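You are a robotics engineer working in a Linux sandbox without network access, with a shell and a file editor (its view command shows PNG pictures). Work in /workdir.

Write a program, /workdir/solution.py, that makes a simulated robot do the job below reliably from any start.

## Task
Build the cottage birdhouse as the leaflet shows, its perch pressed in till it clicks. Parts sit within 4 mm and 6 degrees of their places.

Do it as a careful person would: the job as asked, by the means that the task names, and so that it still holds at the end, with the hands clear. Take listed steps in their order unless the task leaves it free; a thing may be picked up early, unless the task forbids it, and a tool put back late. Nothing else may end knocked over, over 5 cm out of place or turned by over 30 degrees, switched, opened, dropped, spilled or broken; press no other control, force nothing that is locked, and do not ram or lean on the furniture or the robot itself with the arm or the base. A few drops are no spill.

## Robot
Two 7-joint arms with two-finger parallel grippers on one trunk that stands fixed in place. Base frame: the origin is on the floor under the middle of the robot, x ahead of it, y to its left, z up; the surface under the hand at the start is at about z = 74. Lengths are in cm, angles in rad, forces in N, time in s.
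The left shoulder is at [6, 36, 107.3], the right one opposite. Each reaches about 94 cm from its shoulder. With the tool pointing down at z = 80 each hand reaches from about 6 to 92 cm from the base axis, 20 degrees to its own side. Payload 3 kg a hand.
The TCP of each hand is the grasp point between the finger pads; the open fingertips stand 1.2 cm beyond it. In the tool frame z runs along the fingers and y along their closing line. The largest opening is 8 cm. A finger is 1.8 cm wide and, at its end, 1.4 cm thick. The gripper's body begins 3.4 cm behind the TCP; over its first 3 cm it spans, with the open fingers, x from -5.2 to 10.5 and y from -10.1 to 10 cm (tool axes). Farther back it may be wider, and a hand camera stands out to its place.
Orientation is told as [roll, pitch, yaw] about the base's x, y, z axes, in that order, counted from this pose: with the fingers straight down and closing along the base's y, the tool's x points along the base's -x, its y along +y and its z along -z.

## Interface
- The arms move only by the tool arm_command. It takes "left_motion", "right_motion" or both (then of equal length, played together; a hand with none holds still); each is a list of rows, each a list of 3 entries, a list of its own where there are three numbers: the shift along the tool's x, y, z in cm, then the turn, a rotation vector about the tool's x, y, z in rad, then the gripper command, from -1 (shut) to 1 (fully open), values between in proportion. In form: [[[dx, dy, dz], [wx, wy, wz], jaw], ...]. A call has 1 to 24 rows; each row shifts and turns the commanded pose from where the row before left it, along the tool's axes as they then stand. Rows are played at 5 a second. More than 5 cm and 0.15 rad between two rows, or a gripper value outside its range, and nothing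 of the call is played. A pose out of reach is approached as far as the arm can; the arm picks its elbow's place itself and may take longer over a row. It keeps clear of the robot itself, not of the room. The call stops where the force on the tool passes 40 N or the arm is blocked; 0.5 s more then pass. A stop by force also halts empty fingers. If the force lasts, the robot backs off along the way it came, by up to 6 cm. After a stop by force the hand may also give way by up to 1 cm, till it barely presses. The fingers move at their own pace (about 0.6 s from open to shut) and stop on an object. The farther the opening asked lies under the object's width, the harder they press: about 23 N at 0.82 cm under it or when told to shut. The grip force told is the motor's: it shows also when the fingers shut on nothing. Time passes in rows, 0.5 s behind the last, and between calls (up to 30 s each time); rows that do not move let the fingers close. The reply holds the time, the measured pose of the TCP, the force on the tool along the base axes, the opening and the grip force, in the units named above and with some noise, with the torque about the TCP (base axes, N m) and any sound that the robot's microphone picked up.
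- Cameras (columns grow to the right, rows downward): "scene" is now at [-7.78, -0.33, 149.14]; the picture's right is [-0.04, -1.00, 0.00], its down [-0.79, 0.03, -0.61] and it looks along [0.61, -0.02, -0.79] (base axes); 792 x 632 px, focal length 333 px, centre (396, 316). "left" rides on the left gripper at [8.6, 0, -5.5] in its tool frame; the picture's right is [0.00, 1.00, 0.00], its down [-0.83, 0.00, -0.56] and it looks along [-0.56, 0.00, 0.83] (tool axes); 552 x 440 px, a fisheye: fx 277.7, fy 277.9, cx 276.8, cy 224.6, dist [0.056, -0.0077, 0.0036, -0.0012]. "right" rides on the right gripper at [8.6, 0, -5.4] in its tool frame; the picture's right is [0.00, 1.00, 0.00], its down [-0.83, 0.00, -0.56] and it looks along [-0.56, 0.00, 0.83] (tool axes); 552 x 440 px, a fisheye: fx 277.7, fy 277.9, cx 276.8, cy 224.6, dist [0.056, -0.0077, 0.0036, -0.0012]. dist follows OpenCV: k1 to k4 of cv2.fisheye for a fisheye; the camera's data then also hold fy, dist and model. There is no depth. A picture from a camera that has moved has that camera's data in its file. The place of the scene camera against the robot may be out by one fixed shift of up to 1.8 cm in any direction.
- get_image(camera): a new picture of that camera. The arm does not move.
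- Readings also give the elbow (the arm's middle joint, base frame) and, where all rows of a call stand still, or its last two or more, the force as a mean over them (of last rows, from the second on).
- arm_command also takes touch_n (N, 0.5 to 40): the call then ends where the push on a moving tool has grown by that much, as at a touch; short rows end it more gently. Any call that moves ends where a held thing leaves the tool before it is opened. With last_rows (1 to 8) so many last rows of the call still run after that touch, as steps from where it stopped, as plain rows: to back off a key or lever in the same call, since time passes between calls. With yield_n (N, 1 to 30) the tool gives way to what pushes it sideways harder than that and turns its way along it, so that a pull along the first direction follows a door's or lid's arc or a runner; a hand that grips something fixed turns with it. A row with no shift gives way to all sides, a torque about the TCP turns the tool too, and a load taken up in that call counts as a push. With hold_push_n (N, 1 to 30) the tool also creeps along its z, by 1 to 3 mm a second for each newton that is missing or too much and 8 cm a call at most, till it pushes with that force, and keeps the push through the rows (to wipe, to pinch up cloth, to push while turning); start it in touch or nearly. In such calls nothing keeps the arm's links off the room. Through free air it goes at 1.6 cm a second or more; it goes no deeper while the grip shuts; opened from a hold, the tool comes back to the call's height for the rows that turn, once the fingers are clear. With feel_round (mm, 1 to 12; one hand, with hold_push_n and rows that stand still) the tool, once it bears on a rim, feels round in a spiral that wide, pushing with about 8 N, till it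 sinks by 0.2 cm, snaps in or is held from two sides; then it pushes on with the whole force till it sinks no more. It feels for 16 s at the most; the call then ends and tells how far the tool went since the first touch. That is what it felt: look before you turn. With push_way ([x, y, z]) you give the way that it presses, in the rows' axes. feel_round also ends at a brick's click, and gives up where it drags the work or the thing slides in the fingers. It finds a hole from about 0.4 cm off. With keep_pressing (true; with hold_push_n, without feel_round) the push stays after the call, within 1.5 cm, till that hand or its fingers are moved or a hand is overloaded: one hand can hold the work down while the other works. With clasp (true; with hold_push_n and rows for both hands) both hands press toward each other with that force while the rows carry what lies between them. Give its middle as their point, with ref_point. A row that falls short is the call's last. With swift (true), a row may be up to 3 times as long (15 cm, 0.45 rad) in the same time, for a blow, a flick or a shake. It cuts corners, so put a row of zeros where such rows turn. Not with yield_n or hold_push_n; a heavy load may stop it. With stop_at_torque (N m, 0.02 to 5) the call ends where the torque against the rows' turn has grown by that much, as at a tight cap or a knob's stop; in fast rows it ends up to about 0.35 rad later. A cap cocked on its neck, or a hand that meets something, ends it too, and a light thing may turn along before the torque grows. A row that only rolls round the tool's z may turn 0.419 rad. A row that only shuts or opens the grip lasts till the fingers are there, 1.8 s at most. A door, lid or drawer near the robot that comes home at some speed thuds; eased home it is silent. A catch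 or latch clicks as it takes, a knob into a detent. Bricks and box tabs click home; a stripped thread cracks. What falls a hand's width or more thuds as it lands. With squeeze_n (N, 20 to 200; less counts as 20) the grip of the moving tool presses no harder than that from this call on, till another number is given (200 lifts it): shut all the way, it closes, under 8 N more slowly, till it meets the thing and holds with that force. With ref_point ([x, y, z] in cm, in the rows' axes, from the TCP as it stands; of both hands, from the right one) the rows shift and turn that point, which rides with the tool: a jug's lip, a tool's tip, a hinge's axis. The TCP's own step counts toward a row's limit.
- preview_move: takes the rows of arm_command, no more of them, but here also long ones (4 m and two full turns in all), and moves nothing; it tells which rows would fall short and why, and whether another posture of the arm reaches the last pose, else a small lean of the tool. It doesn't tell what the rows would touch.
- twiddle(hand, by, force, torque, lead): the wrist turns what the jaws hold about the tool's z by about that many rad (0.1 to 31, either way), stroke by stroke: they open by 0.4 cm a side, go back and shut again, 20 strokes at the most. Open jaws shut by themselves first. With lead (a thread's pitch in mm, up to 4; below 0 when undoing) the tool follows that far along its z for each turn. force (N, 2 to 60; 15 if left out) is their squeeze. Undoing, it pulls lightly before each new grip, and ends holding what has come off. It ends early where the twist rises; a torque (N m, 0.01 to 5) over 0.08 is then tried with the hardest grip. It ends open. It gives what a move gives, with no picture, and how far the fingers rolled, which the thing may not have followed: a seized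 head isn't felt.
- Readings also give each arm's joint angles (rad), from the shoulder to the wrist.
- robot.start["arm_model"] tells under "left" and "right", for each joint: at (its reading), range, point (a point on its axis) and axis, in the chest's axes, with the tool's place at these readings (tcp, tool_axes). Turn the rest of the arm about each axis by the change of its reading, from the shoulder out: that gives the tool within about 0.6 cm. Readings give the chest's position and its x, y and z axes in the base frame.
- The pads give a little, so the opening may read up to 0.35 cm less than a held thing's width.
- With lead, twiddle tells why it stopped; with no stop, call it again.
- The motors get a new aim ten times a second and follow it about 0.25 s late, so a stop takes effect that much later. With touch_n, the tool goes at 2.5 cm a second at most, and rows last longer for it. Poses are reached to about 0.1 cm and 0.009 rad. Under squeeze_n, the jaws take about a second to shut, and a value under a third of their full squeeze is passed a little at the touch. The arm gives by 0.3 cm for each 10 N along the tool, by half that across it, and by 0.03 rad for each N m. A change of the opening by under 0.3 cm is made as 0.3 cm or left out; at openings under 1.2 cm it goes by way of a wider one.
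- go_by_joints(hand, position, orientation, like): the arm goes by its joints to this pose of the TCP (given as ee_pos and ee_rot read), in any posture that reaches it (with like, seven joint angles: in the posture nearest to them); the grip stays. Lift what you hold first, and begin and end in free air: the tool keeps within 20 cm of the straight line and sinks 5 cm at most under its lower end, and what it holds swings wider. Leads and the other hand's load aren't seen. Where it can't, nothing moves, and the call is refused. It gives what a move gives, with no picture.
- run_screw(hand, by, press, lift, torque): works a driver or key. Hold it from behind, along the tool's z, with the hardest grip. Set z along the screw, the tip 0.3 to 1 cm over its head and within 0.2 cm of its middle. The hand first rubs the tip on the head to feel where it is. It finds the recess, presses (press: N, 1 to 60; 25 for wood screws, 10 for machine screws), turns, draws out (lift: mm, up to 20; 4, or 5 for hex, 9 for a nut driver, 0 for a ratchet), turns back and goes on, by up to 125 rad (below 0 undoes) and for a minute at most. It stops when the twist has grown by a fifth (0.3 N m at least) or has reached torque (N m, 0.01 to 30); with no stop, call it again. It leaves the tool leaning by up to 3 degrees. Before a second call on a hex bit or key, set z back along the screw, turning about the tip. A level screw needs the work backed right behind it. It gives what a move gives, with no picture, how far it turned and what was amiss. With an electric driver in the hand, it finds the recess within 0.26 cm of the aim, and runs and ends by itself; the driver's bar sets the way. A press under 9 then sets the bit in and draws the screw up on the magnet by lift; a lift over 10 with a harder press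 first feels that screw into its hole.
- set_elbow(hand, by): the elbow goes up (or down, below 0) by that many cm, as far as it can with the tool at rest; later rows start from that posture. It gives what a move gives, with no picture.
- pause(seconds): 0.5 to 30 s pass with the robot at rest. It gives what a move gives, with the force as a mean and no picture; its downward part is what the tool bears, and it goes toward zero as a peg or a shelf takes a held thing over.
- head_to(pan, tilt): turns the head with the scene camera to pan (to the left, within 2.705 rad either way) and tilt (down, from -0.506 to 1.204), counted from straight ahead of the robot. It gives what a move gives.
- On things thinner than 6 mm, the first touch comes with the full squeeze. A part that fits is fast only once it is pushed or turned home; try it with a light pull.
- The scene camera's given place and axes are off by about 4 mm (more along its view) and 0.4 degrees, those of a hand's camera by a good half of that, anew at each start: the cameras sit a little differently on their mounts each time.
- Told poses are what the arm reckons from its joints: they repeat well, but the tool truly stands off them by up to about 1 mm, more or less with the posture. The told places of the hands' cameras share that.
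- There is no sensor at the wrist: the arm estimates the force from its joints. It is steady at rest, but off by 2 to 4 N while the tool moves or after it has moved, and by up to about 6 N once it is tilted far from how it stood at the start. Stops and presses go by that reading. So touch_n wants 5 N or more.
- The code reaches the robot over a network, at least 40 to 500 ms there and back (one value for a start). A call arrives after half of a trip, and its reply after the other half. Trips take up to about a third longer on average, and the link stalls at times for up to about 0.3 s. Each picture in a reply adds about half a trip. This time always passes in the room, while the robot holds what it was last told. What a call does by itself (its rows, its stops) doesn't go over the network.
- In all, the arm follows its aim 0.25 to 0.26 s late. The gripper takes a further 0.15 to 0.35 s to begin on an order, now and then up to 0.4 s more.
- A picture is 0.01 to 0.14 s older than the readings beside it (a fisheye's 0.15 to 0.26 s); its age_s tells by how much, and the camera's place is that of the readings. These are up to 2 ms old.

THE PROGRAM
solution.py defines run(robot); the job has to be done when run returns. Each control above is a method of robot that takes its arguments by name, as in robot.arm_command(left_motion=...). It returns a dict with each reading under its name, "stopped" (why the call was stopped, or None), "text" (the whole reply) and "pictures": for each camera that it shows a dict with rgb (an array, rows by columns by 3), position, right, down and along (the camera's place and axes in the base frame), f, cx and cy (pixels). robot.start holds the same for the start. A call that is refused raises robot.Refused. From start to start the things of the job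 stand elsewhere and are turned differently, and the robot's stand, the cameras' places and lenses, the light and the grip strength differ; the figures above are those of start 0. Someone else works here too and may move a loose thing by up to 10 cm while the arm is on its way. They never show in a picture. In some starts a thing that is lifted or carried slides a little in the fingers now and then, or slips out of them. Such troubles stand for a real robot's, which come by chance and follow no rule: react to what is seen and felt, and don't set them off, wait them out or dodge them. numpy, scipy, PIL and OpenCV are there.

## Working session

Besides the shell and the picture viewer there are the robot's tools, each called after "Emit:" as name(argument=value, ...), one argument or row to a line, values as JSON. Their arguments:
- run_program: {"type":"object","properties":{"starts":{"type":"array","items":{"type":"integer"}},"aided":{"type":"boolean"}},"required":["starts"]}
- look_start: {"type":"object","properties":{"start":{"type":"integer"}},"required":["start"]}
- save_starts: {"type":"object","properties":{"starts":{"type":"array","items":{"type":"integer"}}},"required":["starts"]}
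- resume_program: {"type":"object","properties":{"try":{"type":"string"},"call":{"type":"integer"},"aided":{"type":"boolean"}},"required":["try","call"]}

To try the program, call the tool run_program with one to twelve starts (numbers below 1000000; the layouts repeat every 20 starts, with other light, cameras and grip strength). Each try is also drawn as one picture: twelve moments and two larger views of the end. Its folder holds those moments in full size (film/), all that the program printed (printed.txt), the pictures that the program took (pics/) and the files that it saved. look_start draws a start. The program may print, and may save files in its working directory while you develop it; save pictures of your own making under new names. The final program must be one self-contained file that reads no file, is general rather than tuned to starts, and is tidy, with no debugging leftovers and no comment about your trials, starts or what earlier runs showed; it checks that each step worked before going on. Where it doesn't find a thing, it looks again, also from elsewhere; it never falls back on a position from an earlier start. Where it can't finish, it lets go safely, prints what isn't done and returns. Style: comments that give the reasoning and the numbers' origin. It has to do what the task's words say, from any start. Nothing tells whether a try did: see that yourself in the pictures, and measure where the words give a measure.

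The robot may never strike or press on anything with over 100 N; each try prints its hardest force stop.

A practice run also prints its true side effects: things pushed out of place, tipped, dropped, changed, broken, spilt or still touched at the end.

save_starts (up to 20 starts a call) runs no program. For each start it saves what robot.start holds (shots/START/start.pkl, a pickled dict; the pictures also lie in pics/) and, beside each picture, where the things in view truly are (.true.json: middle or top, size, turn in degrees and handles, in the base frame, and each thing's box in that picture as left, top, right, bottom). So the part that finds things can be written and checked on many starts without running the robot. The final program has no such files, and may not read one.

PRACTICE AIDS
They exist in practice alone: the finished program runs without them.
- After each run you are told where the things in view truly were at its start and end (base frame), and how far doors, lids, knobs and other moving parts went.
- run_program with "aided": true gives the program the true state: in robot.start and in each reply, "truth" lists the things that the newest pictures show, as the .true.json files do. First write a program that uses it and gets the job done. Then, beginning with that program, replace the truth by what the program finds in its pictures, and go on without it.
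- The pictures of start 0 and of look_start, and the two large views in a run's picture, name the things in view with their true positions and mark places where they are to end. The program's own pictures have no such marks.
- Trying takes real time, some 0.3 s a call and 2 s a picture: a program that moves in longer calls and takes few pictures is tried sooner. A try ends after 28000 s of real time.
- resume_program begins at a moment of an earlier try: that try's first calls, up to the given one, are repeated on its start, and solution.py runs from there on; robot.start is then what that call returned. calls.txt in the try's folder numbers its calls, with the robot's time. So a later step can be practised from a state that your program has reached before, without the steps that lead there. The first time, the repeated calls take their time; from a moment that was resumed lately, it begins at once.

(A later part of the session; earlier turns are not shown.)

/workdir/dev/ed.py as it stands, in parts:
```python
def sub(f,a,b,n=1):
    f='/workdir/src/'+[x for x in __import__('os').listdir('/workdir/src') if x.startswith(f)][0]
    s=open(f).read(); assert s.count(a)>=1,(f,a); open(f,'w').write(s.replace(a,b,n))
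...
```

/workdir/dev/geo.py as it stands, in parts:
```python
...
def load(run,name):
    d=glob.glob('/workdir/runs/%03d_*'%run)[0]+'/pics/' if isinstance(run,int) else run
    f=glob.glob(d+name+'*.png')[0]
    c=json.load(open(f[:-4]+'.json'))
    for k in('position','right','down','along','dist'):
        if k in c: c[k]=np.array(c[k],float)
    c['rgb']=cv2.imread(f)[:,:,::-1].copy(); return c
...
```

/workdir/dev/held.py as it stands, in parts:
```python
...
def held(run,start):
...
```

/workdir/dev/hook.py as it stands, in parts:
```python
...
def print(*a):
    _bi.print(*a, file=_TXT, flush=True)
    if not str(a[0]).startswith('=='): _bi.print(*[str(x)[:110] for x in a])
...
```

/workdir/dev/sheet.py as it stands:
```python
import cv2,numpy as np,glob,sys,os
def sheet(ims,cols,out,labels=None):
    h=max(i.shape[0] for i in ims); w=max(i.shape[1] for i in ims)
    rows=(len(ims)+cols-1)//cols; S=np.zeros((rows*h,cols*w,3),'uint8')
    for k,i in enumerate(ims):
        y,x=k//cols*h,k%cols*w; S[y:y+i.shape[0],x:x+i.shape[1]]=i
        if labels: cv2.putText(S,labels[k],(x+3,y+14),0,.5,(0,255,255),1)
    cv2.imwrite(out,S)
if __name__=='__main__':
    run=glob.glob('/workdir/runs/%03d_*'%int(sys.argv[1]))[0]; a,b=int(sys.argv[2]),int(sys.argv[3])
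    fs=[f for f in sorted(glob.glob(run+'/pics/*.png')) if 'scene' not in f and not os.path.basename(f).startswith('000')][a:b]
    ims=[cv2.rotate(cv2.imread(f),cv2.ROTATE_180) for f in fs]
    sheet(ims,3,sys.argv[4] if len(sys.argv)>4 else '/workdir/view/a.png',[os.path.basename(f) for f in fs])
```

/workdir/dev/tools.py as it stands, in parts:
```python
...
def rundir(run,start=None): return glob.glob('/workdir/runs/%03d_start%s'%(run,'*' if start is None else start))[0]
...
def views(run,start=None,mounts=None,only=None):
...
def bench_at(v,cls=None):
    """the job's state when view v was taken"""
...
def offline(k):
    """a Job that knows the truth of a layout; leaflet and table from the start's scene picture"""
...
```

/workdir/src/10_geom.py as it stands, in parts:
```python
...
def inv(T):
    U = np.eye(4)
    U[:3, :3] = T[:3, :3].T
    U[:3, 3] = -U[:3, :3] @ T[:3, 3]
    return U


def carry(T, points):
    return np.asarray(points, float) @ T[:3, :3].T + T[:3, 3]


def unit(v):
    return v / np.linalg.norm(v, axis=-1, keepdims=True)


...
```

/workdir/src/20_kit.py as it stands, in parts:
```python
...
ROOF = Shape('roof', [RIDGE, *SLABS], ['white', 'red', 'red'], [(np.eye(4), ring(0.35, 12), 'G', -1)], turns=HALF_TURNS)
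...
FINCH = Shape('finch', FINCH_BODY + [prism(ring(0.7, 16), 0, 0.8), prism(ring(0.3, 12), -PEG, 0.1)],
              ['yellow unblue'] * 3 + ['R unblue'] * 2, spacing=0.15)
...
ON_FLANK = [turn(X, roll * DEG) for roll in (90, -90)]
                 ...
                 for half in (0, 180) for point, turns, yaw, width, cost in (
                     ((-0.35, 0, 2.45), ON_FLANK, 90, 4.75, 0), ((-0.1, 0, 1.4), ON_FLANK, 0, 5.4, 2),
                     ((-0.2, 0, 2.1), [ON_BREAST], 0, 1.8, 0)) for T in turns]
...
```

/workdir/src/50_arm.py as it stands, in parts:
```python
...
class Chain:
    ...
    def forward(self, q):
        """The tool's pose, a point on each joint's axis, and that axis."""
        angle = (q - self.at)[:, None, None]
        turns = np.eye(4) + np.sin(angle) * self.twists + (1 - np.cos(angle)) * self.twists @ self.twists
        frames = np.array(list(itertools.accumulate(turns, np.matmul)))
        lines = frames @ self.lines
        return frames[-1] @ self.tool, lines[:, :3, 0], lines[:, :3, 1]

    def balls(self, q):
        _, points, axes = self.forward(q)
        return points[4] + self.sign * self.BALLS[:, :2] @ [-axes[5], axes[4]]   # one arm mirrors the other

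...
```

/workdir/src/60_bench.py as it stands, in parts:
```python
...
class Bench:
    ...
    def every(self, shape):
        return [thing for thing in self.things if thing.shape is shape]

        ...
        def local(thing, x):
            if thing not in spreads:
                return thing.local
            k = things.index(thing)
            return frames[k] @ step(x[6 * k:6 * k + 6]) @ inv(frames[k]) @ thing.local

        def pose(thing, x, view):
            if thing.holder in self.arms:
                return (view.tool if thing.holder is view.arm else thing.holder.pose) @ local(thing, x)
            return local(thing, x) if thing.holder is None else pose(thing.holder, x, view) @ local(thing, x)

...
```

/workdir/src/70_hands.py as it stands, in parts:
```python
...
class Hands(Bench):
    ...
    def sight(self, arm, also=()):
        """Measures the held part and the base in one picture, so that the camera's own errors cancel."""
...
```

```bash
cd /workdir && cat src/30_vision.py && cat dev/ed.py dev/nudge.py /tmp/pokes.py && cat dev/sum.sh
```

```text
# ------------------------------------------------------------------------------------------------------- pictures

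class View:
    """One picture with its camera."""

    def __init__(self, picture):
        self.rgb = picture['rgb'].astype(np.float32)
        self.light = (self.rgb / self.rgb.mean()) ** 2.2           # only in linear light does blur leave edges in place
        self.focal = np.array([picture['f'], picture.get('fy', picture['f'])])
        self.centre = np.array([picture['cx'], picture['cy']]) - 0.5   # told from the first pixel's corner
        self.dist = picture['dist'] if picture.get('model') == 'fisheye' else None
        self.pose = frame(picture['position'], [picture[k] for k in ('right', 'down', 'along')])
        self.screens = []                    # (shape, pose) of what rides with the camera and blocks its view
        self.arm = self.tool = self.search = None
        self.channels = {}

    def pixels(self, points):
        """Where points, given in the camera's frame, fall in the picture."""
        xy, z = points[..., :2], points[..., 2:]
        if self.dist is None:
            return self.centre + self.focal * xy / np.maximum(z, 1e-3)
        r = np.linalg.norm(xy, axis=-1, keepdims=True) + 1e-9
        angle = np.minimum(np.arctan2(r, z), 1.5)
        return self.centre + self.focal * xy / r * angle * np.polyval([*self.dist[::-1], 1.0], angle ** 2)

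    def project(self, points):
        return self.pixels(carry(inv(self.pose), points))

    def sight(self, uv):
        """The direction, in the room, in which a pixel looks."""
        xy = (uv - self.centre) / self.focal
        if self.dist is not None:
            r = angle = np.linalg.norm(xy) + 1e-9
            for _ in range(5):
                angle = r / np.polyval([*self.dist[::-1], 1.0], angle ** 2)
            xy = xy / r * np.tan(min(angle, 1.5))
        return self.pose[:3, :3] @ unit(np.array([*xy, 1.0]))

    def shows(self, uv, margin=3):
        """Which pixels lie in the picture? A fisheye's corners are black beyond 1.07 rad from its axis."""
        size = np.array(self.rgb.shape[1::-1])
        inside = ((uv >= margin) & (uv < size - 1 - margin)).all(axis=-1)
        if self.dist is not None:
            inside &= np.linalg.norm((uv - self.centre) / self.focal, axis=-1) < 1.1
        return inside

    def channel(self, name):
        if name not in self.channels:
            mixes = {'R': (1, 0, 0), 'G': (0, 1, 0), 'white': (0, 0, 1), 'blue': (-1, 0, 1), 'yellow': (0.5, 0.5, -0.4),
                     'red': (0.6, -1.2, 0), 'warm': (1, -1, 0), 'unblue': (0, 0, -1), 'grey': (0.3, 0.4, 0.3),
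                     'dark': (-0.15, -0.2, -0.15)}
            self.channels[name] = self.light @ np.array(mixes[name], np.float32)
        return self.channels[name]


def sample(image, uv):
    """The image's values at a two-dimensional array of pixel places."""
    uv = uv.astype(np.float32)
    return cv2.remap(image, uv[..., 0], uv[..., 1], cv2.INTER_CUBIC, borderMode=cv2.BORDER_REPLICATE)


class Sighting:
    """The edge points of a shape that a view should show, and where the picture has edges near them."""

    def __init__(self, view, shape, in_camera, screens, creases):
        eye = inv(in_camera)[:3, 3]
        sight = eye - shape.points
        sight /= np.linalg.norm(sight, axis=1, keepdims=True)
        facing1, facing2 = (sight * shape.face1).sum(axis=1), (sight * shape.face2).sum(axis=1)
        is_mark = shape.mark != 0
        outline = (facing1 > 0) != (facing2 > 0)
        crease = (np.minimum(facing1, facing2) > 0.15) & ((shape.face1 * shape.face2).sum(axis=1) < 0.7)
        use = np.where(is_mark, facing1 > 0.2, outline | (crease & creases))
        use &= np.abs((sight * shape.tangent).sum(axis=1)) < 0.97
        uv = view.pixels(carry(in_camera, shape.points))
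        use &= view.shows(uv) & (carry(in_camera, shape.points)[:, 2] > 1)
        k = np.flatnonzero(use)
        k = k[~shape.hides(eye, shape.points[k] + 0.03 * sight[k], -0.005)]
        for other, pose in screens:
            to_other = inv(pose) @ view.pose @ in_camera
            k = k[~other.hides(carry(to_other, eye), carry(to_other, shape.points[k]), 0.2)]
        self.view, self.points, self.tones = view, shape.points[k], shape.tones[k]
        self.k = k  #dbg
        ahead = view.pixels(carry(in_camera, self.points + 0.01 * shape.tangent[k])) - uv[k]
        ahead /= np.linalg.norm(ahead, axis=1, keepdims=True)
        outward = np.where(is_mark[k, None], shape.face2[k], shape.face1[k] + shape.face2[k])
        outward = view.pixels(carry(in_camera, self.points + 0.01 * outward)) - uv[k]
        self.normal = ahead[:, ::-1] * [1, -1]
        self.normal *= np.where((self.normal * outward).sum(axis=1) < 0, -1, 1)[:, None]
        self.sign = np.where(is_mark, shape.mark, outline)[k]      # 0: either side may be the brighter
        self.uv = uv[k]
        # Misses are counted in pixels, but the models are good to 0.4 mm only, which close by is more than one.
        self.grain = np.maximum(_DBG.get('g', 0.04) * view.focal[0] / np.linalg.norm(self.points - eye, axis=1), 1.0)[:, None]

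    def search(self, reach):
        """Takes for each point the best edge within `reach` pixels across it: strong, near and the right way round."""
        if not len(self.points):
            self.found, self.weight, self.seen = np.zeros(0, bool), np.zeros(0), self.uv
            return
        t = np.arange(-reach - 1.5, reach + 1.51, 0.5)
        line = self.uv[:, None] + t[:, None] * (self.grain * self.normal)[:, None]
        beside = self.normal[:, None, ::-1] * [1, -1]
        drop = np.zeros((len(line), len(t) - 4))
        for tones in np.unique(self.tones):
            for signed in (True, False):
                k = np.flatnonzero((self.tones == tones) & ((self.sign != 0) == signed))
                for tone in (tones.split() if signed else ['G']) if len(k) else ():
                    profile = np.mean([sample(self.view.channel(tone), line[k] + s * beside[k]) for s in (-1, 0, 1)], axis=0)
                    change = profile[:, :-4] - profile[:, 4:]
                    drop[k] = np.maximum(drop[k], change * self.sign[k, None] if signed else np.abs(change))
        # A step is judged as the eye and the grain see it, against the brightness round it.
        drop /= 2.2 * np.maximum(sample(self.view.channel('grey'), line).mean(axis=1, keepdims=True), 0.05) ** 0.55
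        t, left, middle, right = t[3:-3], drop[:, :-2], drop[:, 1:-1], drop[:, 2:]
        merit = np.minimum(middle, 0.25) * np.exp(-0.5 * (t / reach) ** 2) * ((middle >= left) & (middle > right))
        rows, best = np.arange(len(merit)), merit.argmax(axis=1)
        left, middle, right = left[rows, best], middle[rows, best], right[rows, best]
        offset = t[best] + 0.25 * (right - left) / np.maximum(2 * middle - left - right, 1e-6)
        self.found = merit[rows, best] > 0.025                     # the grain makes steps of about 0.02
        self.weight = self.found * np.clip(middle / 0.15, 0, 1) * np.where(self.sign == 0, 0.5, 1.0)
        self.seen = self.uv + np.where(self.found, offset, 0.0)[:, None] * self.grain * self.normal

    def misses(self, in_camera):
        return ((self.view.pixels(carry(in_camera, self.points)) - self.seen) * self.normal / self.grain).sum(axis=1)

    def support(self, misses):
        """The share of the edges that the picture bears out to a pixel. A long thing can slide along itself and still
        match most of its points, so each direction counts about alike, however few points it has."""
        weight = 1 / (((self.normal @ self.normal.T) ** 8).sum(axis=1) + _DBG.get('c', 15))
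        return np.sum(weight * self.found * (np.abs(misses) < 1.0)) / max(weight.sum(), 1e-9) * min(len(weight) / 20, 1)


def align(subjects, place, spread, reaches=(8, 5, 3, 2, 2), creases=True):
    """Moves models till their edges lie on the pictures' edges.

    `subjects` lists (view, shape, screens); place(x) gives each shape's pose in its camera for the unknowns x, whose
    likely sizes are `spread`. Returns x and, for each subject, the share of its edge points that the picture bears out.
    """
    # Blur and glare make a thing look a little larger or smaller than it is. That is one more unknown for each.
    n, spread = len(spread), np.r_[spread, [0.4] * len(subjects)]
    x = np.zeros(len(spread))
    for reach in reaches:
        sightings = [Sighting(view, shape, T, screens, creases and reach <= 2)
                     for (view, shape, screens), T in zip(subjects, place(x[:n]))]
        if sum(len(s.points) for s in sightings) < 8:
            return x[:n], np.zeros(len(subjects))
        for s in sightings:
            s.search(reach)
        weight = np.concatenate([s.weight for s in sightings])

        def misses(x):
            return np.concatenate([s.misses(T) + grown * s.sign for s, T, grown in zip(sightings, place(x[:n]), x[n:])])

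        miss, start = misses(x), x.copy()
        J = np.column_stack([(misses(x + 1e-4 * e) - miss) / 1e-4 for e in np.eye(len(x))])
        for scale in (0.6, 0.4, 0.25, 0.2, 0.2):
            w = weight / (1 + ((miss + J @ (x - start)) / (scale * reach)) ** 2) ** 2
            # Neighbouring points share their errors, so each counts as if it were good to a whole pixel only.
            x = np.linalg.solve(J.T @ (w[:, None] * J) + np.diag(spread ** -2.0), J.T @ (w * (J @ start - miss)))
    _DBG['align'] = sightings, place(x[:n]), J, w; _DBG['x'] = x  #dbg
    split = np.split(misses(x), np.cumsum([len(s.points) for s in sightings]))
    return x[:n], np.array([s.support(miss) for s, miss in zip(sightings, split)])
def sub(f,a,b,n=1):
    f='/workdir/src/'+[x for x in __import__('os').listdir('/workdir/src') if x.startswith(f)][0]
    s=open(f).read(); assert s.count(a)>=1,(f,a); open(f,'w').write(s.replace(a,b,n))
def cut(f,a,z,b):
    """replace from the start of a up to (not including) z"""
    f='/workdir/src/'+[x for x in __import__('os').listdir('/workdir/src') if x.startswith(f)][0]
    s=open(f).read(); i=s.index(a); j=len(s) if z is None else s.index(z,i); open(f,'w').write(s[:i]+b+s[j:])
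# which nudge worked, in the base's and in the tool's frame
exec(open('/workdir/dev/tools.py').read())
import re
for d in sorted(sum([glob.glob('/workdir/runs/%s_*'%r) for r in sys.argv[2:]],[])):
    L=pickle.load(open(d+'/views.pkl','rb')); step='';P=[];n=None
    for l in open(d+'/log.txt'):
        if l.startswith('=='): step=l[3:].split(' call')[0];P=[]
        m=re.search(r'\. fit (\d+)',l)
        if m: n=int(m[1])
        m=re.search(r'\. left (-?[\d.]+)',l)
        if m: P.append(float(m[1]))
        if '. rel ' in l and sys.argv[1] in step:
            k=sum(x>=.55 for x in P); st=L[n]['state']; a=st['arms'][L[n]['side']=='right']; T=L[n]['pose']@st['things'][a['load']][1]
            v=T[:3,:3]@np.r_[NUDGES[min(k,9)],0]; B=st['things'][0][1]; cam=carry(L[n]['pose']@CAMERA,(0,0,0))-T[:3,3]; c=unit(cam*(1,1,0))
            if k>1: print(d[-3:],step,k,'base',(v@B[:3,:3])[:2].round(2),'toward cam %.2f'%(v@c),'side %.2f'%np.cross(c,v)[2],[round(x,1) for x in P[:k]])
import glob,re,collections,sys
R=collections.defaultdict(list)
for f in sorted(sum([glob.glob('runs/%s_*/log.txt'%r) for r in sys.argv[1:]],[])):
    step=None;L=[]
    for l in open(f):
        if l.startswith('=='):
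            step=re.sub(r' \d$','',l[3:].split(' call')[0]);L=[]
        m=re.search(r'\. left (-?[\d.]+)',l)
        if m: L.append(float(m[1]))
        if '. rel ' in l:
            n=sum(x>=.55 for x in L); R[step].append((n,f.split('start')[1][:3])); L=[]
for k,v in R.items(): print(k,len(v),[f'{s}:{n}' for n,s in v if n])
#!/bin/bash
# sum.sh RUNPREFIX: one line a step
for d in /workdir/runs/$1*; do echo "# $(basename $d)"; grep -v " fit \|line_up\|changed by as much\| rel \| calib\| width \| press " $(ls $d/log.txt $d/printed.txt 2>/dev/null|head -1) | sed 's/^   \. //; s/ call \([0-9]*\) clock.*/ @\1/; s/\(left [-0-9.]*\) \[.*/\1/; s/corner post/post/g; s/ wall//g; s/  */ /g; s/arm_command stopped: //; s/; the commanded pose is now the measured one//' | cut -c1-${2:-130} | tr '\n' ';' | sed 's/==/|/g'; echo; done
```

```bash
cd /workdir && cat dev/tools.py dev/hook.py; ls runs | tail -15; grep -n "would meet" -r runs/0[23]*/log.txt | head -20
```

```text
import sys,glob,pickle,json,os,time
sys.path.insert(0,'/workdir/dev')
from geo import load,rect
from sheet import sheet
for _f in sorted(glob.glob('/workdir/src/*.py')): exec(compile(open(_f).read(),_f,'exec'))
np.set_printoptions(precision=3,suppress=True,linewidth=160)
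def draw(sightings,poses=None,k=3,pad=25,gain=1.2,rot=True):
    s0=sightings[0]; uv=np.vstack([s.uv for s in sightings])
    h,w=s0.view.rgb.shape[:2]
    if len(uv)==0: uv=np.array([[0,0],[w,h]])
    x0,y0=np.maximum(uv.min(0)-pad,0).astype(int); x1,y1=np.minimum(uv.max(0)+pad,[w,h]).astype(int)
    if k>20: k=k/max(x1-x0,y1-y0)
    im=np.clip(s0.view.rgb[y0:y1,x0:x1,::-1]*gain,0,255).astype('uint8'); im=cv2.resize(im,None,fx=k,fy=k,interpolation=cv2.INTER_CUBIC)
    for i,s in enumerate(sightings):
        p=s.uv if poses is None else s.view.pixels(carry(poses[i],s.points))
        if not hasattr(s,'seen'): continue
        m=((p-s.seen)*s.normal).sum(1)
        for q,f,e in zip(p,s.found,m):
            c=(0,255,0) if f and abs(e)<.5 else (0,200,255) if f and abs(e)<1 else (0,0,255)
            cv2.circle(im,tuple(np.round(((q-[x0,y0]+.5)*k-.5)*16).astype(int)),16,c,-1,cv2.LINE_AA,4)
    return cv2.rotate(im,cv2.ROTATE_180) if rot and s0.view.dist is not None else im
def rundir(run,start=None): return glob.glob('/workdir/runs/%03d_start%s'%(run,'*' if start is None else start))[0]
_LOADED=[]
class LazyView(View):
    def __init__(s,pic,f):
        View.__init__(s,dict(pic,rgb=np.ones((2,2,3)))); s.file=f; del s.rgb,s.light
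    def __getattr__(s,k):
        if k not in ('rgb','light'): raise AttributeError(k)
        s.rgb=cv2.imread(s.file)[:,:,::-1].astype(np.float32); s.light=(s.rgb/s.rgb.mean())**2.2; _LOADED.append(s)
        if len(_LOADED)>45:
            o=_LOADED.pop(0); del o.rgb,o.light; o.channels={}; o.search=None
        return s.__dict__[k]
def views(run,start=None,mounts=None,only=None):
    d=rundir(run,start); L=pickle.load(open(d+'/views.pkl','rb'))
    fs=[f for f in glob.glob(d+'/pics/*.png') if 'scene' not in f and not os.path.basename(f).startswith('000')]
    fs.sort(key=lambda f:int(os.path.basename(f).split('_')[0])); fs=fs[len(fs)-len(L):] if len(fs)>len(L) else fs
    out=[]
    for i,(l,f) in enumerate(zip(L,fs)):
        if only is not None and not only(i,l): out.append(None); continue
        v=LazyView(l['pic'],f); m=l['mount'] if mounts is None else mounts[l['side']]
        v.tool=v.pose@inv(CAMERA); v.tool[:3,3]=l['pose'][:3,3]; v.pose=v.tool@CAMERA@(np.eye(4) if m is None else m); v.screens=[(fingers(round(l['opening'],1)),v.tool),(PALM,v.tool)]
        v.log=l; v.file=f; v.side=l['side']; v.n=len(out); out.append(v)
    return out
def truth(start):
    t=json.load(open(f'/workdir/shots/{start%20}/pics/000_scene.true.json'))['things']; o={}
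    for x in t:
        n=x['name'].split()[-1] if 'wall' not in x['name'] else x['name'].split()[0]; c=x['centre']; F=lambda z:flat(c[0],c[1],z,x['yaw']*DEG)
        T={'base':F(76.2),'plug':F(74),'cake':F(74),'post':F(76.1),'window':F(74.8),'gable':F(74.8),'entrance':F(74.8)@shift(0,.45,0),'fence':F(74.6),'roof':F(84),
           'finch':F(74.9)@turn(X,90*DEG)@shift(.1,0,-1.4),'perch':F(74.6)@shift(0,1.5,0)}[n]
        if n=='finch' and x['tilt']<80: T=F(c[2])@turn(Y,x['tilt']*DEG)@shift(.1,0,-1.4)
        o.setdefault(n,[]).append(T)
    return o
def ortho(v,T,xr,yr,ppc=20,gain=1.3,tick=1):
    xs=np.arange(xr[0],xr[1],1/ppc); ys=np.arange(yr[1],yr[0],-1/ppc); XX,YY=np.meshgrid(xs,ys)
    uv=v.project(carry(T,np.stack([XX,YY,0*XX],-1))).astype('float32')
    im=np.clip(cv2.remap(v.rgb[:,:,::-1].copy(),uv[...,0],uv[...,1],cv2.INTER_CUBIC)*gain,0,255).astype('uint8')
    if tick:
        for x in np.arange(np.ceil(xr[0]/tick)*tick,xr[1],tick):
            u=int(round((x-xr[0])*ppc)); cv2.putText(im,'%g'%x,(u+1,10),0,.35,(0,255,255),1)
            for y in np.arange(np.ceil(yr[0]/tick)*tick,yr[1],tick): cv2.drawMarker(im,(u,int(round((yr[1]-y)*ppc))),(255,255,0),cv2.MARKER_CROSS,3)
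        for y in np.arange(np.ceil(yr[0]/tick)*tick,yr[1],tick): cv2.putText(im,'%g'%y,(0,int(round((yr[1]-y)*ppc))-1),0,.35,(0,255,255),1)
    return im

_SHAPES={s.name:s for s in list(globals().values()) if isinstance(s,Shape)}
class FakeArm:
    def __init__(s,side,pose): s.side,s.pose,s.aim=side,pose,pose
def bench_at(v,cls=None):
    """the job's state when view v was taken"""
    st=v.log['state']; b=(cls or Job).__new__(cls or Job)
    b.arms=b.left,b.right=[FakeArm(sd,v.tool if sd==v.side else d['aim']) for sd,d in zip(('left','right'),st['arms'])]
    b.things=[Thing(_SHAPES[n],T) for n,T,_ in st['things']]
    ob=lambda h: None if h is None else getattr(b,h) if isinstance(h,str) else b.things[h]
    for t,(_,_,h) in zip(b.things,st['things']): t.holder=ob(h)
    for t,T in zip(b.things,st.get('seats',())): t.seat=T
    for a,d in zip(b.arms,st['arms']): a.load=ob(d['load']); a.look=lambda:v
    b.__dict__.update(st['extra']); b.base=(b.every(BASE) or [None])[0]; v.arm=getattr(b,v.side)
    return b
def last(only=None,**k):
    S,P,_,_=_DBG['align']; i=[j for j in range(len(S)) if only is None or j in only]
    return draw([S[j] for j in i],[P[j] for j in i],**k)
def oldviews(run,mounts,w={'left':(0.006,-.005,-.036),'right':(-.189,-.135,.043)},opening=8.0):
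    out=[]
    for f in sorted(glob.glob(rundir(run)+'/pics/*.png')):
        n=os.path.basename(f)[:-4]; side=n.split('_')[1]
        if side=='scene' or n.startswith('000'): continue
        v=View(load(run,n)); v.tool=shift(*-np.array(w[side]))@v.pose@inv(CAMERA); v.pose=v.tool@CAMERA@mounts[side]
        v.screens=[(fingers(opening),v.tool),(PALM,v.tool)]; v.side=side; v.n=n; out.append(v)
    return out
def faces(shape,pose,vs,screens=(),spread=(.2,.2,.02,.002,.002,.03),reaches=(8,5,3,3),dist=32,show=True,sig=.15):
    """multi-view pose fit, then an offset for each face; returns pose, views used"""
    vs=[v for v in vs if np.linalg.norm(v.pose[:3,3]-carry(pose,shape.middle))<dist and v.shows(v.project(carry(pose,shape.middle)),40)]
    F=shift(*carry(pose,shape.middle)); mv=lambda x:F@step(x)@inv(F)@pose
    x,su=align([(v,shape,v.screens+list(screens)) for v in vs],lambda x:[inv(v.pose)@mv(x) for v in vs],spread,reaches)
    S,P,_,_=_DBG['align']; print(shape.name,[v.n for v in vs],x,su.round(2))
    keys={}; rows=[]
    for i,(s,T) in enumerate(zip(S,P)):
        if not len(s.points): continue
        m=s.misses(T); base=s.view.pixels(carry(T,s.points))
        for j,k in enumerate(s.k):
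            if not s.found[j]: continue
            n1,n2,p=shape.face1[k],shape.face2[k],shape.points[k]; D=np.linalg.pinv(np.array([n1,n2])); r={}
            for n,d,second in ((n1,D[:,0],0),(n2,D[:,1],1)):
                key=(*(n.round(2)+0.),round(n@p,2))
                if shape.mark[k] and second and np.abs(n).max()<.999: key=('ring',round(shape.mark[k]))
                elif 1e-3<abs(n[np.abs(n).argsort()[1]]) and len(shape.solids[0].normals)>12: key=('round',round(n@p,2))
                r[keys.setdefault(key,len(keys))]=(s.view.pixels(carry(T,p+.01*d))-base[j])@s.normal[j]/.01
            rows.append((r,m[j],s.weight[j],s.sign[j]))
    A=np.zeros((len(rows),len(keys)+1)); b=np.array([r[1] for r in rows]); w0=np.array([r[2] for r in rows])
    for i,r in enumerate(rows):
        for k,v in r[0].items(): A[i,k]=v
        A[i,-1]=r[3]
    d=np.zeros(A.shape[1]); pri=np.diag(np.r_[np.full(len(keys),sig**-2.),.1**-2])
    for sc in (3,2,1,.7,.7):
        w=w0/(1+((b+A@d)/sc)**2)**2; H=A.T@(w[:,None]*A)+pri; d=np.linalg.solve(H,-A.T@(w*b))
    sd=np.sqrt(np.diag(np.linalg.inv(H)))
    if show: print('  ',*[f'{tuple(float(q) if not isinstance(q,str) else q for q in k)}:{d[i]:+.2f}' for k,i in sorted(keys.items(),key=lambda t:str(t[0])) if sd[i]<.03],'bias %.2f'%d[-1])
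    return mv(x),S,P
DBG=_DBG
if os.path.exists('/workdir/view/a.png'): os.remove('/workdir/view/a.png')
class OffRobot:
    def __init__(s,k): s.start=pickle.load(open(f'/workdir/shots/{k%20}/start.pkl','rb'))
def offline(k):
    """a Job that knows the truth of a layout; leaflet and table from the start's scene picture"""
    r=OffRobot(k); j=Job(r); t=truth(k)
    for a in j.arms: a.aim=a.lookout; a.reaches=lambda *p:True; a.reply=dict(a.reply); a.reply[a.side+'_joint angles']=a.homes[0]
    ref={BASE:t['base'][0],ROOF:t['roof'][0],WALL_RACK:t['window'][1]@shift(0,3,-.8),POST_RACK:t['post'][1]@shift(0,2.9,-2.1),FENCE_RACK:t['fence'][0]@shift(0,2.6,-.6),CAKE:t['cake'][0],FINCH:t['finch'][0],PLUG:t['plug'][0],PERCH:t['perch'][0]}
    for sh,T in ref.items():
        th=Thing(sh,T); j.things+=[th]+[Thing(p,U,th) for p,U in sh.stock]
    j.base=j.things[0]; f=f'/workdir/dev/cache_leaf{k%20}.pkl'
    if not os.path.exists(f):
        sc=View(r.start['pictures']['scene']); j.set_head_right.__func__
        x,su=align([(sc,BASE,[])],lambda x:[inv(shift(*x)@sc.pose)@j.base.pose],[1,1,1],(10,8,5,3,2)); sc.pose=shift(*x)@sc.pose
        j.table=Search(sc).table(); pickle.dump((j.table,j.seek(LEAFLET,[sc],j.things)),open(f,'wb'))
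    j.table,L=pickle.load(open(f,'rb'))
    if L is not None: j.things.append(Thing(LEAFLET,L))
    return j
def plan_view(j,extra=(),k=3):
    im=np.full((100*k,160*k,3),255,'uint8'); px=lambda P:np.int32(np.c_[80-P[:,1],115-P[:,0]]*k)
    cv2.rectangle(im,*map(tuple,px(j.table).tolist()),(180,200,220),-1)
    for sh,T,c in [(t.shape,t.pose,(0,0,0)) for t in j.things]+list(extra):
        for s in sh.solids: cv2.polylines(im,[cv2.convexHull(px(carry(T,s.corners)))],True,c,1)
    return im


# ---- development hook: records every view, saves the state after each step, resumes
import pickle as _pk, base64 as _b64, traceback as _tb, time as _time
_LOG = []; _CALLS = []
import builtins as _bi
_TXT = open('log.txt', 'w')
def dbg(*a): _bi.print('   .', *a, file=_TXT, flush=True)
def print(*a):
    _bi.print(*a, file=_TXT, flush=True)
    if not str(a[0]).startswith('=='): _bi.print(*[str(x)[:110] for x in a])
_SHAPES = {s.name: s for s in globals().values() if isinstance(s, Shape)}
_JOB = []
def _state(job):
    ix = lambda h: None if h is None else h.side if isinstance(h, Arm) else job.things.index(h)
    extra = {k: v for k, v in job.__dict__.items() if k not in ('robot', 'things', 'left', 'right', 'arms', 'base') and not callable(v)}
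    return dict(things=[(t.name, t.local.copy(), ix(t.holder)) for t in job.things], extra=extra, seats=[t.seat for t in job.things],
                arms=[dict(aim=a.aim.copy(), jaw=a.jaw, calibrated=a.calibrated, width=a.width, mount=a.mount, load=ix(a.load)) for a in job.arms])
def _restore(job, st):
    job.things = [Thing(_SHAPES[n], T) for n, T, _ in st['things']]
    ob = lambda h: None if h is None else getattr(job, h) if isinstance(h, str) else job.things[h]
    for t, (_, _, h) in zip(job.things, st['things']): t.holder = ob(h)
    for t, T in zip(job.things, st.get('seats', ())): t.seat = T
    for a, d in zip(job.arms, st['arms']): a.__dict__.update(d, load=ob(d['load']))
    job.__dict__.update(st['extra']); job.base = (job.every(BASE) or [None])[0]
class _Robot:
    def __init__(s, r): s.r, s.n, s.start, s.last = r, 0, r.start, r.start
    def __getattr__(s, k):
        if k == 'Refused': return s.r.Refused
        def f(**a):
            s.n += 1; s.last = getattr(s.r, k)(**a)
            if k == 'get_image': s.image = s.last
            else: _CALLS.append((s.n, k, a, {q: x for q, x in s.last.items() if q not in ('pictures', 'truth') and (q != 'text' or k != 'arm_command' or len(x) < 3000)}))
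            t = s.last.get('text', '')
            if s.last.get('stopped') or 'sound' in t.lower() or 'heard' in t.lower():
                dbg('call', s.n, k, 'stopped:', s.last.get('stopped'), '|', [l[:150] for l in t.split('\n') if ('sound' in l.lower() or 'heard' in l.lower()) and 'truth' not in l])
            return s.last
        return f
_look0 = Arm.look
def _look(self):
    v = _look0(self); r = self.robot.image
    v.n = len(_LOG); v.truth = r.get('truth')
    _LOG.append(dict(side=self.side, pic={k: x for k, x in r['pictures'][self.side].items() if k != 'rgb'}, opening=self.opening, mount=self.mount,
                     aim=self.aim, pose=self.pose, call=self.robot.n, truth=v.truth, state=_state(_JOB[0]) if _JOB else None))
    return v
Arm.look = _look
def _save(): _pk.dump(_LOG, open('views.pkl', 'wb')); _pk.dump(_CALLS, open('calls.pkl', 'wb'))
np.set_printoptions(precision=3, suppress=True, linewidth=160)
_FROM, _TO, _STATE, _CALL0 = None, None, None, 0
def _dev_run(robot):
    robot = _Robot(robot)
    robot.n = _CALL0
    job = Job(robot); _JOB.append(job); states = {}
    if _STATE: _restore(job, _pk.loads(_b64.b64decode(_STATE)))
    steps = job.steps(); names = [n for n, _ in steps]
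    ix = lambda k: [i for i, n in enumerate(names) if k in n][0]; lo = ix(_FROM) if _FROM else 0; hi = ix(_TO) + 1 if _TO else len(names)
    def wrap_step(name, action):
        def f():
            print('==', name, 'call', robot.n, 'clock', job.left.reply['clock'], job.right.reply['clock'], 'cpu', round(_time.process_time()))
            if name not in states and robot.n:
                job.left.reply = job.right.reply = robot.pause(seconds=0.5)
                states[name] = dict(call=robot.n, state=_state(job)); _pk.dump(states, open('states.pkl', 'wb'))
            action()
        return name, f
    try:
        steps = [wrap_step(*s) for s in steps[lo:hi]]
        if hi < len(names): steps.append(wrap_step(names[hi], lambda: None))
        if hasattr(job, 'work'): job.work(steps)
        else:
            for _, f in steps: f()
    except Exception:
        _bi.print(_tb.format_exc()[-900:])
    finally: _save()
def run(robot): _dev_run(robot)
029_start214
029_start215
029_start216
030_start201
030_start204
030_start213
030_start215
030_start217
030_start218
030_start219
030_start220
030_start222
030_start223
030_start227
030_start230
```

```bash
cd /workdir && cat > /tmp/meet.py <<'E'
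exec(open('/workdir/dev/tools.py').read())
import re
for d in sorted(glob.glob('/workdir/runs/0[2-9]*_start*')):
    if not os.path.exists(d+'/calls.pkl'): continue
    C=pickle.load(open(d+'/calls.pkl','rb')); seen=set()
    for n,k,a,r in C:
        t=r.get('text','')
        m=[l for l in t.split('\n') if 'would meet' in l or 'itself' in l]
        if m:
            side='left' if 'left_motion' in a else 'right'
            key=(side,tuple(np.round(r[side+'_ee_pos'],-1)))
            if key in seen: continue
            seen.add(key)
            print(d[-12:],n,side,np.round(r[side+'_ee_pos']),np.round(r['left_elbow']),np.round(r['right_elbow']),re.sub(r'.*\((.*)\).*',r'\1',m[0])[:100])
E
python3 /tmp/meet.py | head -40
```

```text
030_start218 568 left [ 33. -23.  93.] [ 17.  16. 130.] [  8. -37. 140.] row 11: the arm would meet the other arm; short by 0.9 cm and 0.035 rad
```

```bash
cd /workdir && cat > /tmp/m2.py <<'E'
exec(open('/workdir/dev/tools.py').read())
j=offline(218)
C=pickle.load(open(rundir(30,218)+'/calls.pkl','rb'))
r=[c for c in C if c[0]==568][0][3]
print(r['text'][:900])
for a in j.arms:
    q=np.array(r[a.side+'_joint angles']); T,p,ax=a.chain.forward(q); print(a.side,q); print(np.c_[p,ax].round(2)); print(a.chain.balls(q).round(1)); print(T.round(2))
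E
python3 /tmp/m2.py
```

```text
clock: 1260.8
left_ee_pos: [33.02, -23.21, 93.49]
left_ee_rot: [-0.005, 0.719, -2.861]
left_force: [-1.5, 0.1, -0.8]
left_wrist_torque: [0.03, 0.15, -0.13]
left_grip_width: 6.41
left_grip_force: 0.0
left_joint angles: [0.899, 0.56, 0.483, 1.759, -1.073, 1.218, -0.951]
left_elbow: [17.28, 15.61, 130.21]
left hand out of reach, approached as far as the arm can: row 11 (row 11: the arm would meet the other arm; short by 0.9 cm and 0.035 rad)
right_ee_pos: [46.95, -46.01, 110.03]
right_ee_rot: [-0.003, 0.381, 0.26]
right_force: [-1.8, -1.3, 4.9]
right_wrist_torque: [0.25, -0.56, -0.14]
right_grip_width: 2.81
right_grip_force: 0.0
right_joint angles: [-0.003, -0.188, -0.152, 2.164, -0.178, 1.517, -0.367]
right_elbow: [8.1, -37.3, 139.91]
left joints allow a turn about the tool's z of: [2.618, -2.967]
chest position: [-0.01, 0.01, 107.29]
chest axes: [[1.0, 0.0, 0.0001], [0.0, 1.0, -0.0001], [
left [ 0.899  0.56   0.483  1.759 -1.073  1.218 -0.951]
[[  6.01  35.98 107.29   0.     0.    -1.  ]
 [  6.01  35.98 107.29   0.78   0.62   0.  ]
 [ 16.46  22.84 134.06  -0.33   0.42  -0.85]
 [ 17.31  15.61 130.18   0.94   0.24  -0.25]
 [ 21.67 -19.18 112.48  -0.04   0.78   0.62]
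 [ 21.67 -19.18 112.48   0.75  -0.39   0.54]
 [ 26.76 -25.13 101.05  -0.63  -0.19   0.75]]
[[ 21.7 -19.2 112.5]
 [ 15.7 -16.1 108.2]
 [ 15.7  -9.2 114. ]
 [ 17.2  -3.9 120.4]
 [ 20.8  -2.  126.1]
 [ 20.5   4.3 131.1]
 [ 20.2  10.6 136.1]]
[[  0.72   0.28   0.63  33.1 ]
 [  0.21  -0.96   0.19 -23.26]
 [  0.66  -0.    -0.75  93.54]
 [  0.     0.     0.     1.  ]]
right [-0.003 -0.188 -0.152  2.164 -0.178  1.517 -0.367]
[[  6.01 -36.02 107.29   0.     0.     1.  ]
 [  6.01 -36.02 107.29   0.     1.    -0.  ]
 [  0.11 -36.01 138.33  -0.19   0.     0.98]
 [  8.12 -37.28 139.86   0.15   0.99   0.03]
 [ 46.22 -42.91 132.22   0.91  -0.13  -0.4 ]
 [ 46.22 -42.91 132.22   0.08   0.99  -0.13]
 [ 50.57 -45.04 119.24  -0.36  -0.1   -0.93]]
[[ 46.2 -42.9 132.2]
 [ 46.9 -35.  131.1]
 [ 38.6 -34.3 134.8]
 [ 31.2 -35.8 138.3]
 [ 26.2 -40.1 140.9]
 [ 18.9 -39.1 144.1]
 [ 11.7 -38.  147.3]]
[[ -0.9   -0.26  -0.36  46.98]
 [ -0.24   0.97  -0.1  -46.01]
 [  0.37  -0.    -0.93 109.96]
 [  0.     0.     0.     1.  ]]
```

```bash
cd /workdir && python3 - <<'E'
exec(open('dev/ed.py').read())
sub('30',"_DBG.get('g', 0.04)","0.04"); sub('30',"_DBG.get('c', 15)","15")
sub('20',"((-0.1, 0, 1.4), ON_FLANK, 0, 5.4, 2)","((-0.1, 0, 1.15), ON_FLANK, 0, 4.9, 2)")
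E
cat dev/held.py | head -40; python3 - <<'E'
import pickle
L=pickle.load(open('/workdir/runs/030_start213/views.pkl','rb'))
for l in L:
    st=l['state']; a=st['arms'][l['side']=='right']
    if a['load'] is not None and 'fence' in st['things'][a['load']][0]:
        print([t for t in l['truth'] if 'fence' in t['name'] or 'base' in t['name']]); break
E
```

```text
# the views in which a part is held, with the truth
exec(open('/workdir/dev/tools.py').read())
def tname(n): return n.split()[-1] if 'wall' not in n else n.split()[0]
def held(run,start):
    V=views(run,start,only=lambda i,l:l['state'] and l['state']['arms'][l['side']=='right']['load'] is not None); out=[]; last=None
    for v in V:
        if v is None: last=None; continue
        st=v.log['state']; a=st['arms'][v.side=='right']
        if a['load'] is None: last=None; continue
        n,T,_=st['things'][a['load']]; sh=_SHAPES[n]
        if last is None or last[0]!=a['load']: last=(a['load'],st['seats'][a['load']])
        L=[t for t in v.log['truth'] or [] if tname(n) in t['name'] and 'rack' not in t['name']]
        if not L: continue
        c=min((carry(inv(v.tool),t['centre']) for t in L),key=np.linalg.norm)
        v.true,v.seat0,v.shape,v.first=c,last[1],sh,len(last)==2; last=last[:2]+(1,)
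        out.append(v)
    return out
if __name__=='__main__':
  for s in sys.argv[2:]:
    rows={}
    for v in held(int(sys.argv[1]),int(s)):
        if v.first: key=(v.n,v.shape.name)
        rows.setdefault(key,[]).append(v.true-carry(v.seat0,v.shape.middle))
    print(s,*[f"{k[0]} {tname(k[1])} "+' '.join('%.1f'%x for x in np.median(r,axis=0))+('!' if np.ptp(r,axis=0).max()>.2 else '')+';' for k,r in rows.items()])
[{'name': 'birdhouse base', 'centre': [53.2, -1.1, 75.1], 'size': [20.0, 20.6, 2.2], 'yaw': -90.0, 'tilt': 0, 'foot_top_z': [74.0, 76.2]}, {'name': 'picket fence', 'centre': [45.0, -7.2, 82.3], 'size': [6.0, 0.6, 5.7], 'yaw': 90.0, 'tilt': 0, 'foot_top_z': [79.5, 85.2]}, {'name': 'picket fence', 'centre': [51.0, -32.7, 77.4], 'size': [6.0, 0.6, 5.7], 'yaw': -111.0, 'tilt': 0, 'foot_top_z': [74.6, 80.3]}]
```

```bash
cd /workdir && cat > dev/t17.py <<'E'
# error of the held part's estimated place against the base, near the seat; replays sight() with the present source
exec(open('/workdir/dev/held.py').read().split("if __name__")[0])
def dbg(*a): pass
def centre(sh): return (sh.corners.min(0)+sh.corners.max(0))/2
def cases(runs,what):
    for r in runs:
        for d in sorted(glob.glob('/workdir/runs/%03d_start*'%r)):
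            s=int(d.split('start')[1])
            if not os.path.exists(d+'/views.pkl'): continue
            try: H=held(r,s)
            except Exception as e: continue
            g={}
            for v in H:
                if v.first: key=v.n
                if what in v.shape.name: g.setdefault(key,[]).append(v)
            for k,vs in g.items(): yield s,vs
def error(v,b,th):
    tb=[t for t in v.log['truth'] if 'base' in t['name']]
    if not tb: return None
    rel=carry(v.tool,v.true)-tb[0]['centre']
    est=carry(v.tool@th.local,centre(th.shape))-carry(b.base.pose,(0,0,-1.1))
    e=est-rel; c=unit((v.pose[:3,3]-carry(v.tool,v.true))*(1,1,0))
    return np.r_[e@b.base.pose[:3,:3],e@c,np.cross(c,e)[2]]
if __name__=='__main__':
    what=sys.argv[1]; E=[]
    for s,vs in cases(map(int,sys.argv[2:]),what):
        es=[]
        for v in vs[1:4]:
            b=bench_at(v); arm=v.arm; arm.opening=round(v.log['opening'],1); th=arm.load
            hosts=b.every(ROOF) if th.shape is FINCH else ()
            try: b.sight(arm,hosts)
            except Trouble as t: continue
            e=error(v,b,th)
            if e is not None: es.append(np.r_[e,(th.local@inv(th.seat))[:3,3], v.true-carry(v.seat0,centre(th.shape))])
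        if es: E.append(es[-1]); print(s,vs[0].n,len(vs),vs[0].side[0],es[-1][:3].round(2),'cam/side',es[-1][3:5].round(2),'fit',es[-1][5:8].round(2),'true',es[-1][8:].round(2))
    E=np.array(E); print('mean',E.mean(0).round(2)); print('sd',E.std(0).round(2))
E
python3 dev/t17.py fence 29 30
```

```text
200 72 5 r [ 0.01  0.15 -0.09] cam/side [-0.15  0.01] fit [-0.02  0.01 -0.  ] true [ 0.02 -0.01 -0.16]
200 79 2 r [-0.07 -0.09 -0.  ] cam/side [ 0.09 -0.07] fit [-0.03  0.04  0.01] true [-0.14 -0.    0.04]
201 83 3 r [-0.01  0.09  0.01] cam/side [-0.09 -0.01] fit [-0.09  0.02 -0.02] true [ 0.02  0.04 -0.05]
201 88 2 r [-0.08 -0.    0.05] cam/side [ 0.01 -0.08] fit [-0.12  0.02 -0.03] true [-0.09 -0.08  0.01]
203 69 2 r [0.04 0.09 0.02] cam/side [-0.09  0.04] fit [-0.12 -0.02 -0.02] true [-0.15  0.04  0.01]
203 73 2 r [0.09 0.1  0.05] cam/side [-0.1   0.09] fit [-0.15 -0.01 -0.04] true [-0.07  0.04 -0.01]
204 77 2 r [-0.03  0.01  0.03] cam/side [-0.01 -0.03] fit [-0.12  0.04 -0.02] true [-0.14 -0.06  0.02]
204 81 2 r [ 0.01  0.01 -0.03] cam/side [-0.01  0.01] fit [-0.05  0.03 -0.01] true [-0.08  0.04 -0.04]
205 76 2 r [-0.03  0.09 -0.06] cam/side [-0.09 -0.02] fit [-0.11  0.   -0.03] true [-0.06  0.   -0.11]
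205 80 2 r [-0.09  0.1  -0.05] cam/side [-0.11 -0.09] fit [-0.11 -0.   -0.03] true [-0.01  0.   -0.1 ]
206 81 3 r [ 0.08  0.13 -0.06] cam/side [-0.13  0.07] fit [-0.05  0.    0.  ] true [0.02 0.02 0.39]
206 86 2 r [-0.04 -0.1  -0.05] cam/side [ 0.1  -0.04] fit [-0.13  0.02 -0.02] true [-0.33 -0.03  0.  ]
208 74 6 r [0.03 0.15 0.04] cam/side [-0.15  0.03] fit [-0.1  -0.02 -0.03] true [0.01 0.01 0.01]
208 82 2 r [-0.07  0.    0.  ] cam/side [-0.01 -0.07] fit [0.01 0.   0.01] true [ 0.03 -0.04  0.57]
211 66 2 r [ 0.03  0.12 -0.07] cam/side [-0.12  0.03] fit [-0.13  0.02 -0.04] true [-0.15 -0.09 -0.09]
211 70 3 r [0.08 0.05 0.01] cam/side [-0.05  0.09] fit [-0.01  0.    0.01] true [-0.08  0.    0.46]
214 77 2 r [ 0.08  0.12 -0.09] cam/side [-0.13  0.08] fit [-0.09  0.01 -0.01] true [-0.04 -0.04 -0.17]
214 81 2 r [ 0.04 -0.02 -0.05] cam/side [0.02 0.04] fit [-0.16  0.02 -0.02] true [-0.19  0.01 -0.06]
216 83 7 r [ 0.2   0.29 -0.05] cam/side [-0.29  0.2 ] fit [-0.09  0.03 -0.  ] true [-0.01  0.1  -0.11]
216 92 2 r [ 0.13 -0.18 -0.05] cam/side [0.18 0.13] fit [-0.11  0.04 -0.02] true [-0.12 -0.   -0.06]
201 83 2 r [ 0.05  0.11 -0.02] cam/side [-0.11  0.05] fit [-0.06  0.01 -0.01] true [ 0.02  0.03 -0.04]
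201 87 2 r [ 0.04  0.08 -0.02] cam/side [-0.08  0.03] fit [-0.1   0.01 -0.03] true [-0.1   0.02 -0.05]
204 70 2 r [0.05 0.15 0.01] cam/side [-0.15  0.05] fit [-0.12  0.01 -0.02] true [-0.06  0.03  0.  ]
204 74 2 r [ 0.02  0.06 -0.03] cam/side [-0.06  0.02] fit [-0.07  0.01  0.  ] true [-0.09 -0.02 -0.03]
213 72 60 r [-0.03  0.17 -0.13] cam/side [-0.17 -0.03] fit [-0.13  0.01 -0.04] true [-0.17 -0.07 -0.1 ]
213 134 3 r [ 0.    0.18 -0.06] cam/side [-0.18 -0.  ] fit [-0.02  0.    0.01] true [-0.11 -0.04  0.38]
215 76 2 l [ 0.11  0.11 -0.03] cam/side [-0.1   0.11] fit [-0.12  0.01 -0.02] true [-0.07  0.05 -0.06]
215 80 2 r [0.07 0.01 0.01] cam/side [-0.01  0.07] fit [-0.06  0.03 -0.01] true [-0.06  0.04 -0.01]
217 74 2 r [-0.02  0.09 -0.02] cam/side [-0.09 -0.03] fit [-0.12  0.03 -0.03] true [-0.1   0.04 -0.07]
217 78 2 r [-0.08 -0.01  0.03] cam/side [ 0.01 -0.08] fit [-0.14  0.02 -0.03] true [-0.1   0.05 -0.01]
218 72 2 r [0.07 0.1  0.03] cam/side [-0.1   0.07] fit [-0.13 -0.01 -0.03] true [-0.1   0.03  0.  ]
218 76 2 r [0.09 0.03 0.03] cam/side [-0.03  0.09] fit [-0.12 -0.   -0.02] true [-0.1  -0.04  0.01]
219 76 2 r [-0.04  0.08  0.03] cam/side [-0.08 -0.04] fit [-0.09  0.01 -0.01] true [-0.14 -0.02  0.03]
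219 80 2 r [-0.05  0.1   0.  ] cam/side [-0.1  -0.05] fit [-0.14  0.01 -0.02] true [-0.17  0.08 -0.01]
220 79 2 l [-0.02  0.05 -0.02] cam/side [-0.05 -0.02] fit [-0.15 -0.   -0.03] true [-0.16  0.05 -0.06]
220 83 3 r [-0.04  0.09 -0.02] cam/side [-0.09 -0.04] fit [-0.17 -0.01 -0.06] true [-0.13 -0.03 -0.09]
222 67 2 l [ 0.05 -0.03 -0.01] cam/side [0.03 0.05] fit [-0.06 -0.02  0.  ] true [-0.1   0.04 -0.02]
222 71 2 r [ 0.03 -0.11  0.05] cam/side [0.11 0.03] fit [-0.01  0.    0.01] true [-0.11  0.03  0.44]
223 84 2 r [ 0.03  0.1  -0.06] cam/side [-0.1   0.03] fit [-0.09 -0.01 -0.02] true [-0.03  0.04 -0.13]
223 88 2 r [-0.07  0.07 -0.1 ] cam/side [-0.07 -0.07] fit [-0.08  0.   -0.  ] true [-0.03 -0.02 -0.13]
227 84 2 r [ 0.    0.11 -0.07] cam/side [-0.11  0.  ] fit [-0.11  0.01 -0.02] true [-0.07 -0.01 -0.1 ]
227 88 2 r [-0.    0.11 -0.06] cam/side [-0.11 -0.  ] fit [-0.06  0.   -0.01] true [-0.05 -0.02 -0.09]
230 68 6 r [-0.03  0.11 -0.01] cam/side [-0.11 -0.03] fit [-0.11  0.   -0.04] true [ 0.09  0.02 -0.1 ]
230 76 4 r [-0.12  0.24 -0.11] cam/side [-0.24 -0.12] fit [-0.1   0.01 -0.02] true [-0.03 -0.02 -0.16]
mean [ 0.01  0.07 -0.02 -0.07  0.01 -0.09  0.01 -0.02 -0.08  0.    0.  ]
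sd [0.07 0.09 0.04 0.09 0.07 0.04 0.01 0.02 0.07 0.04 0.17]
```

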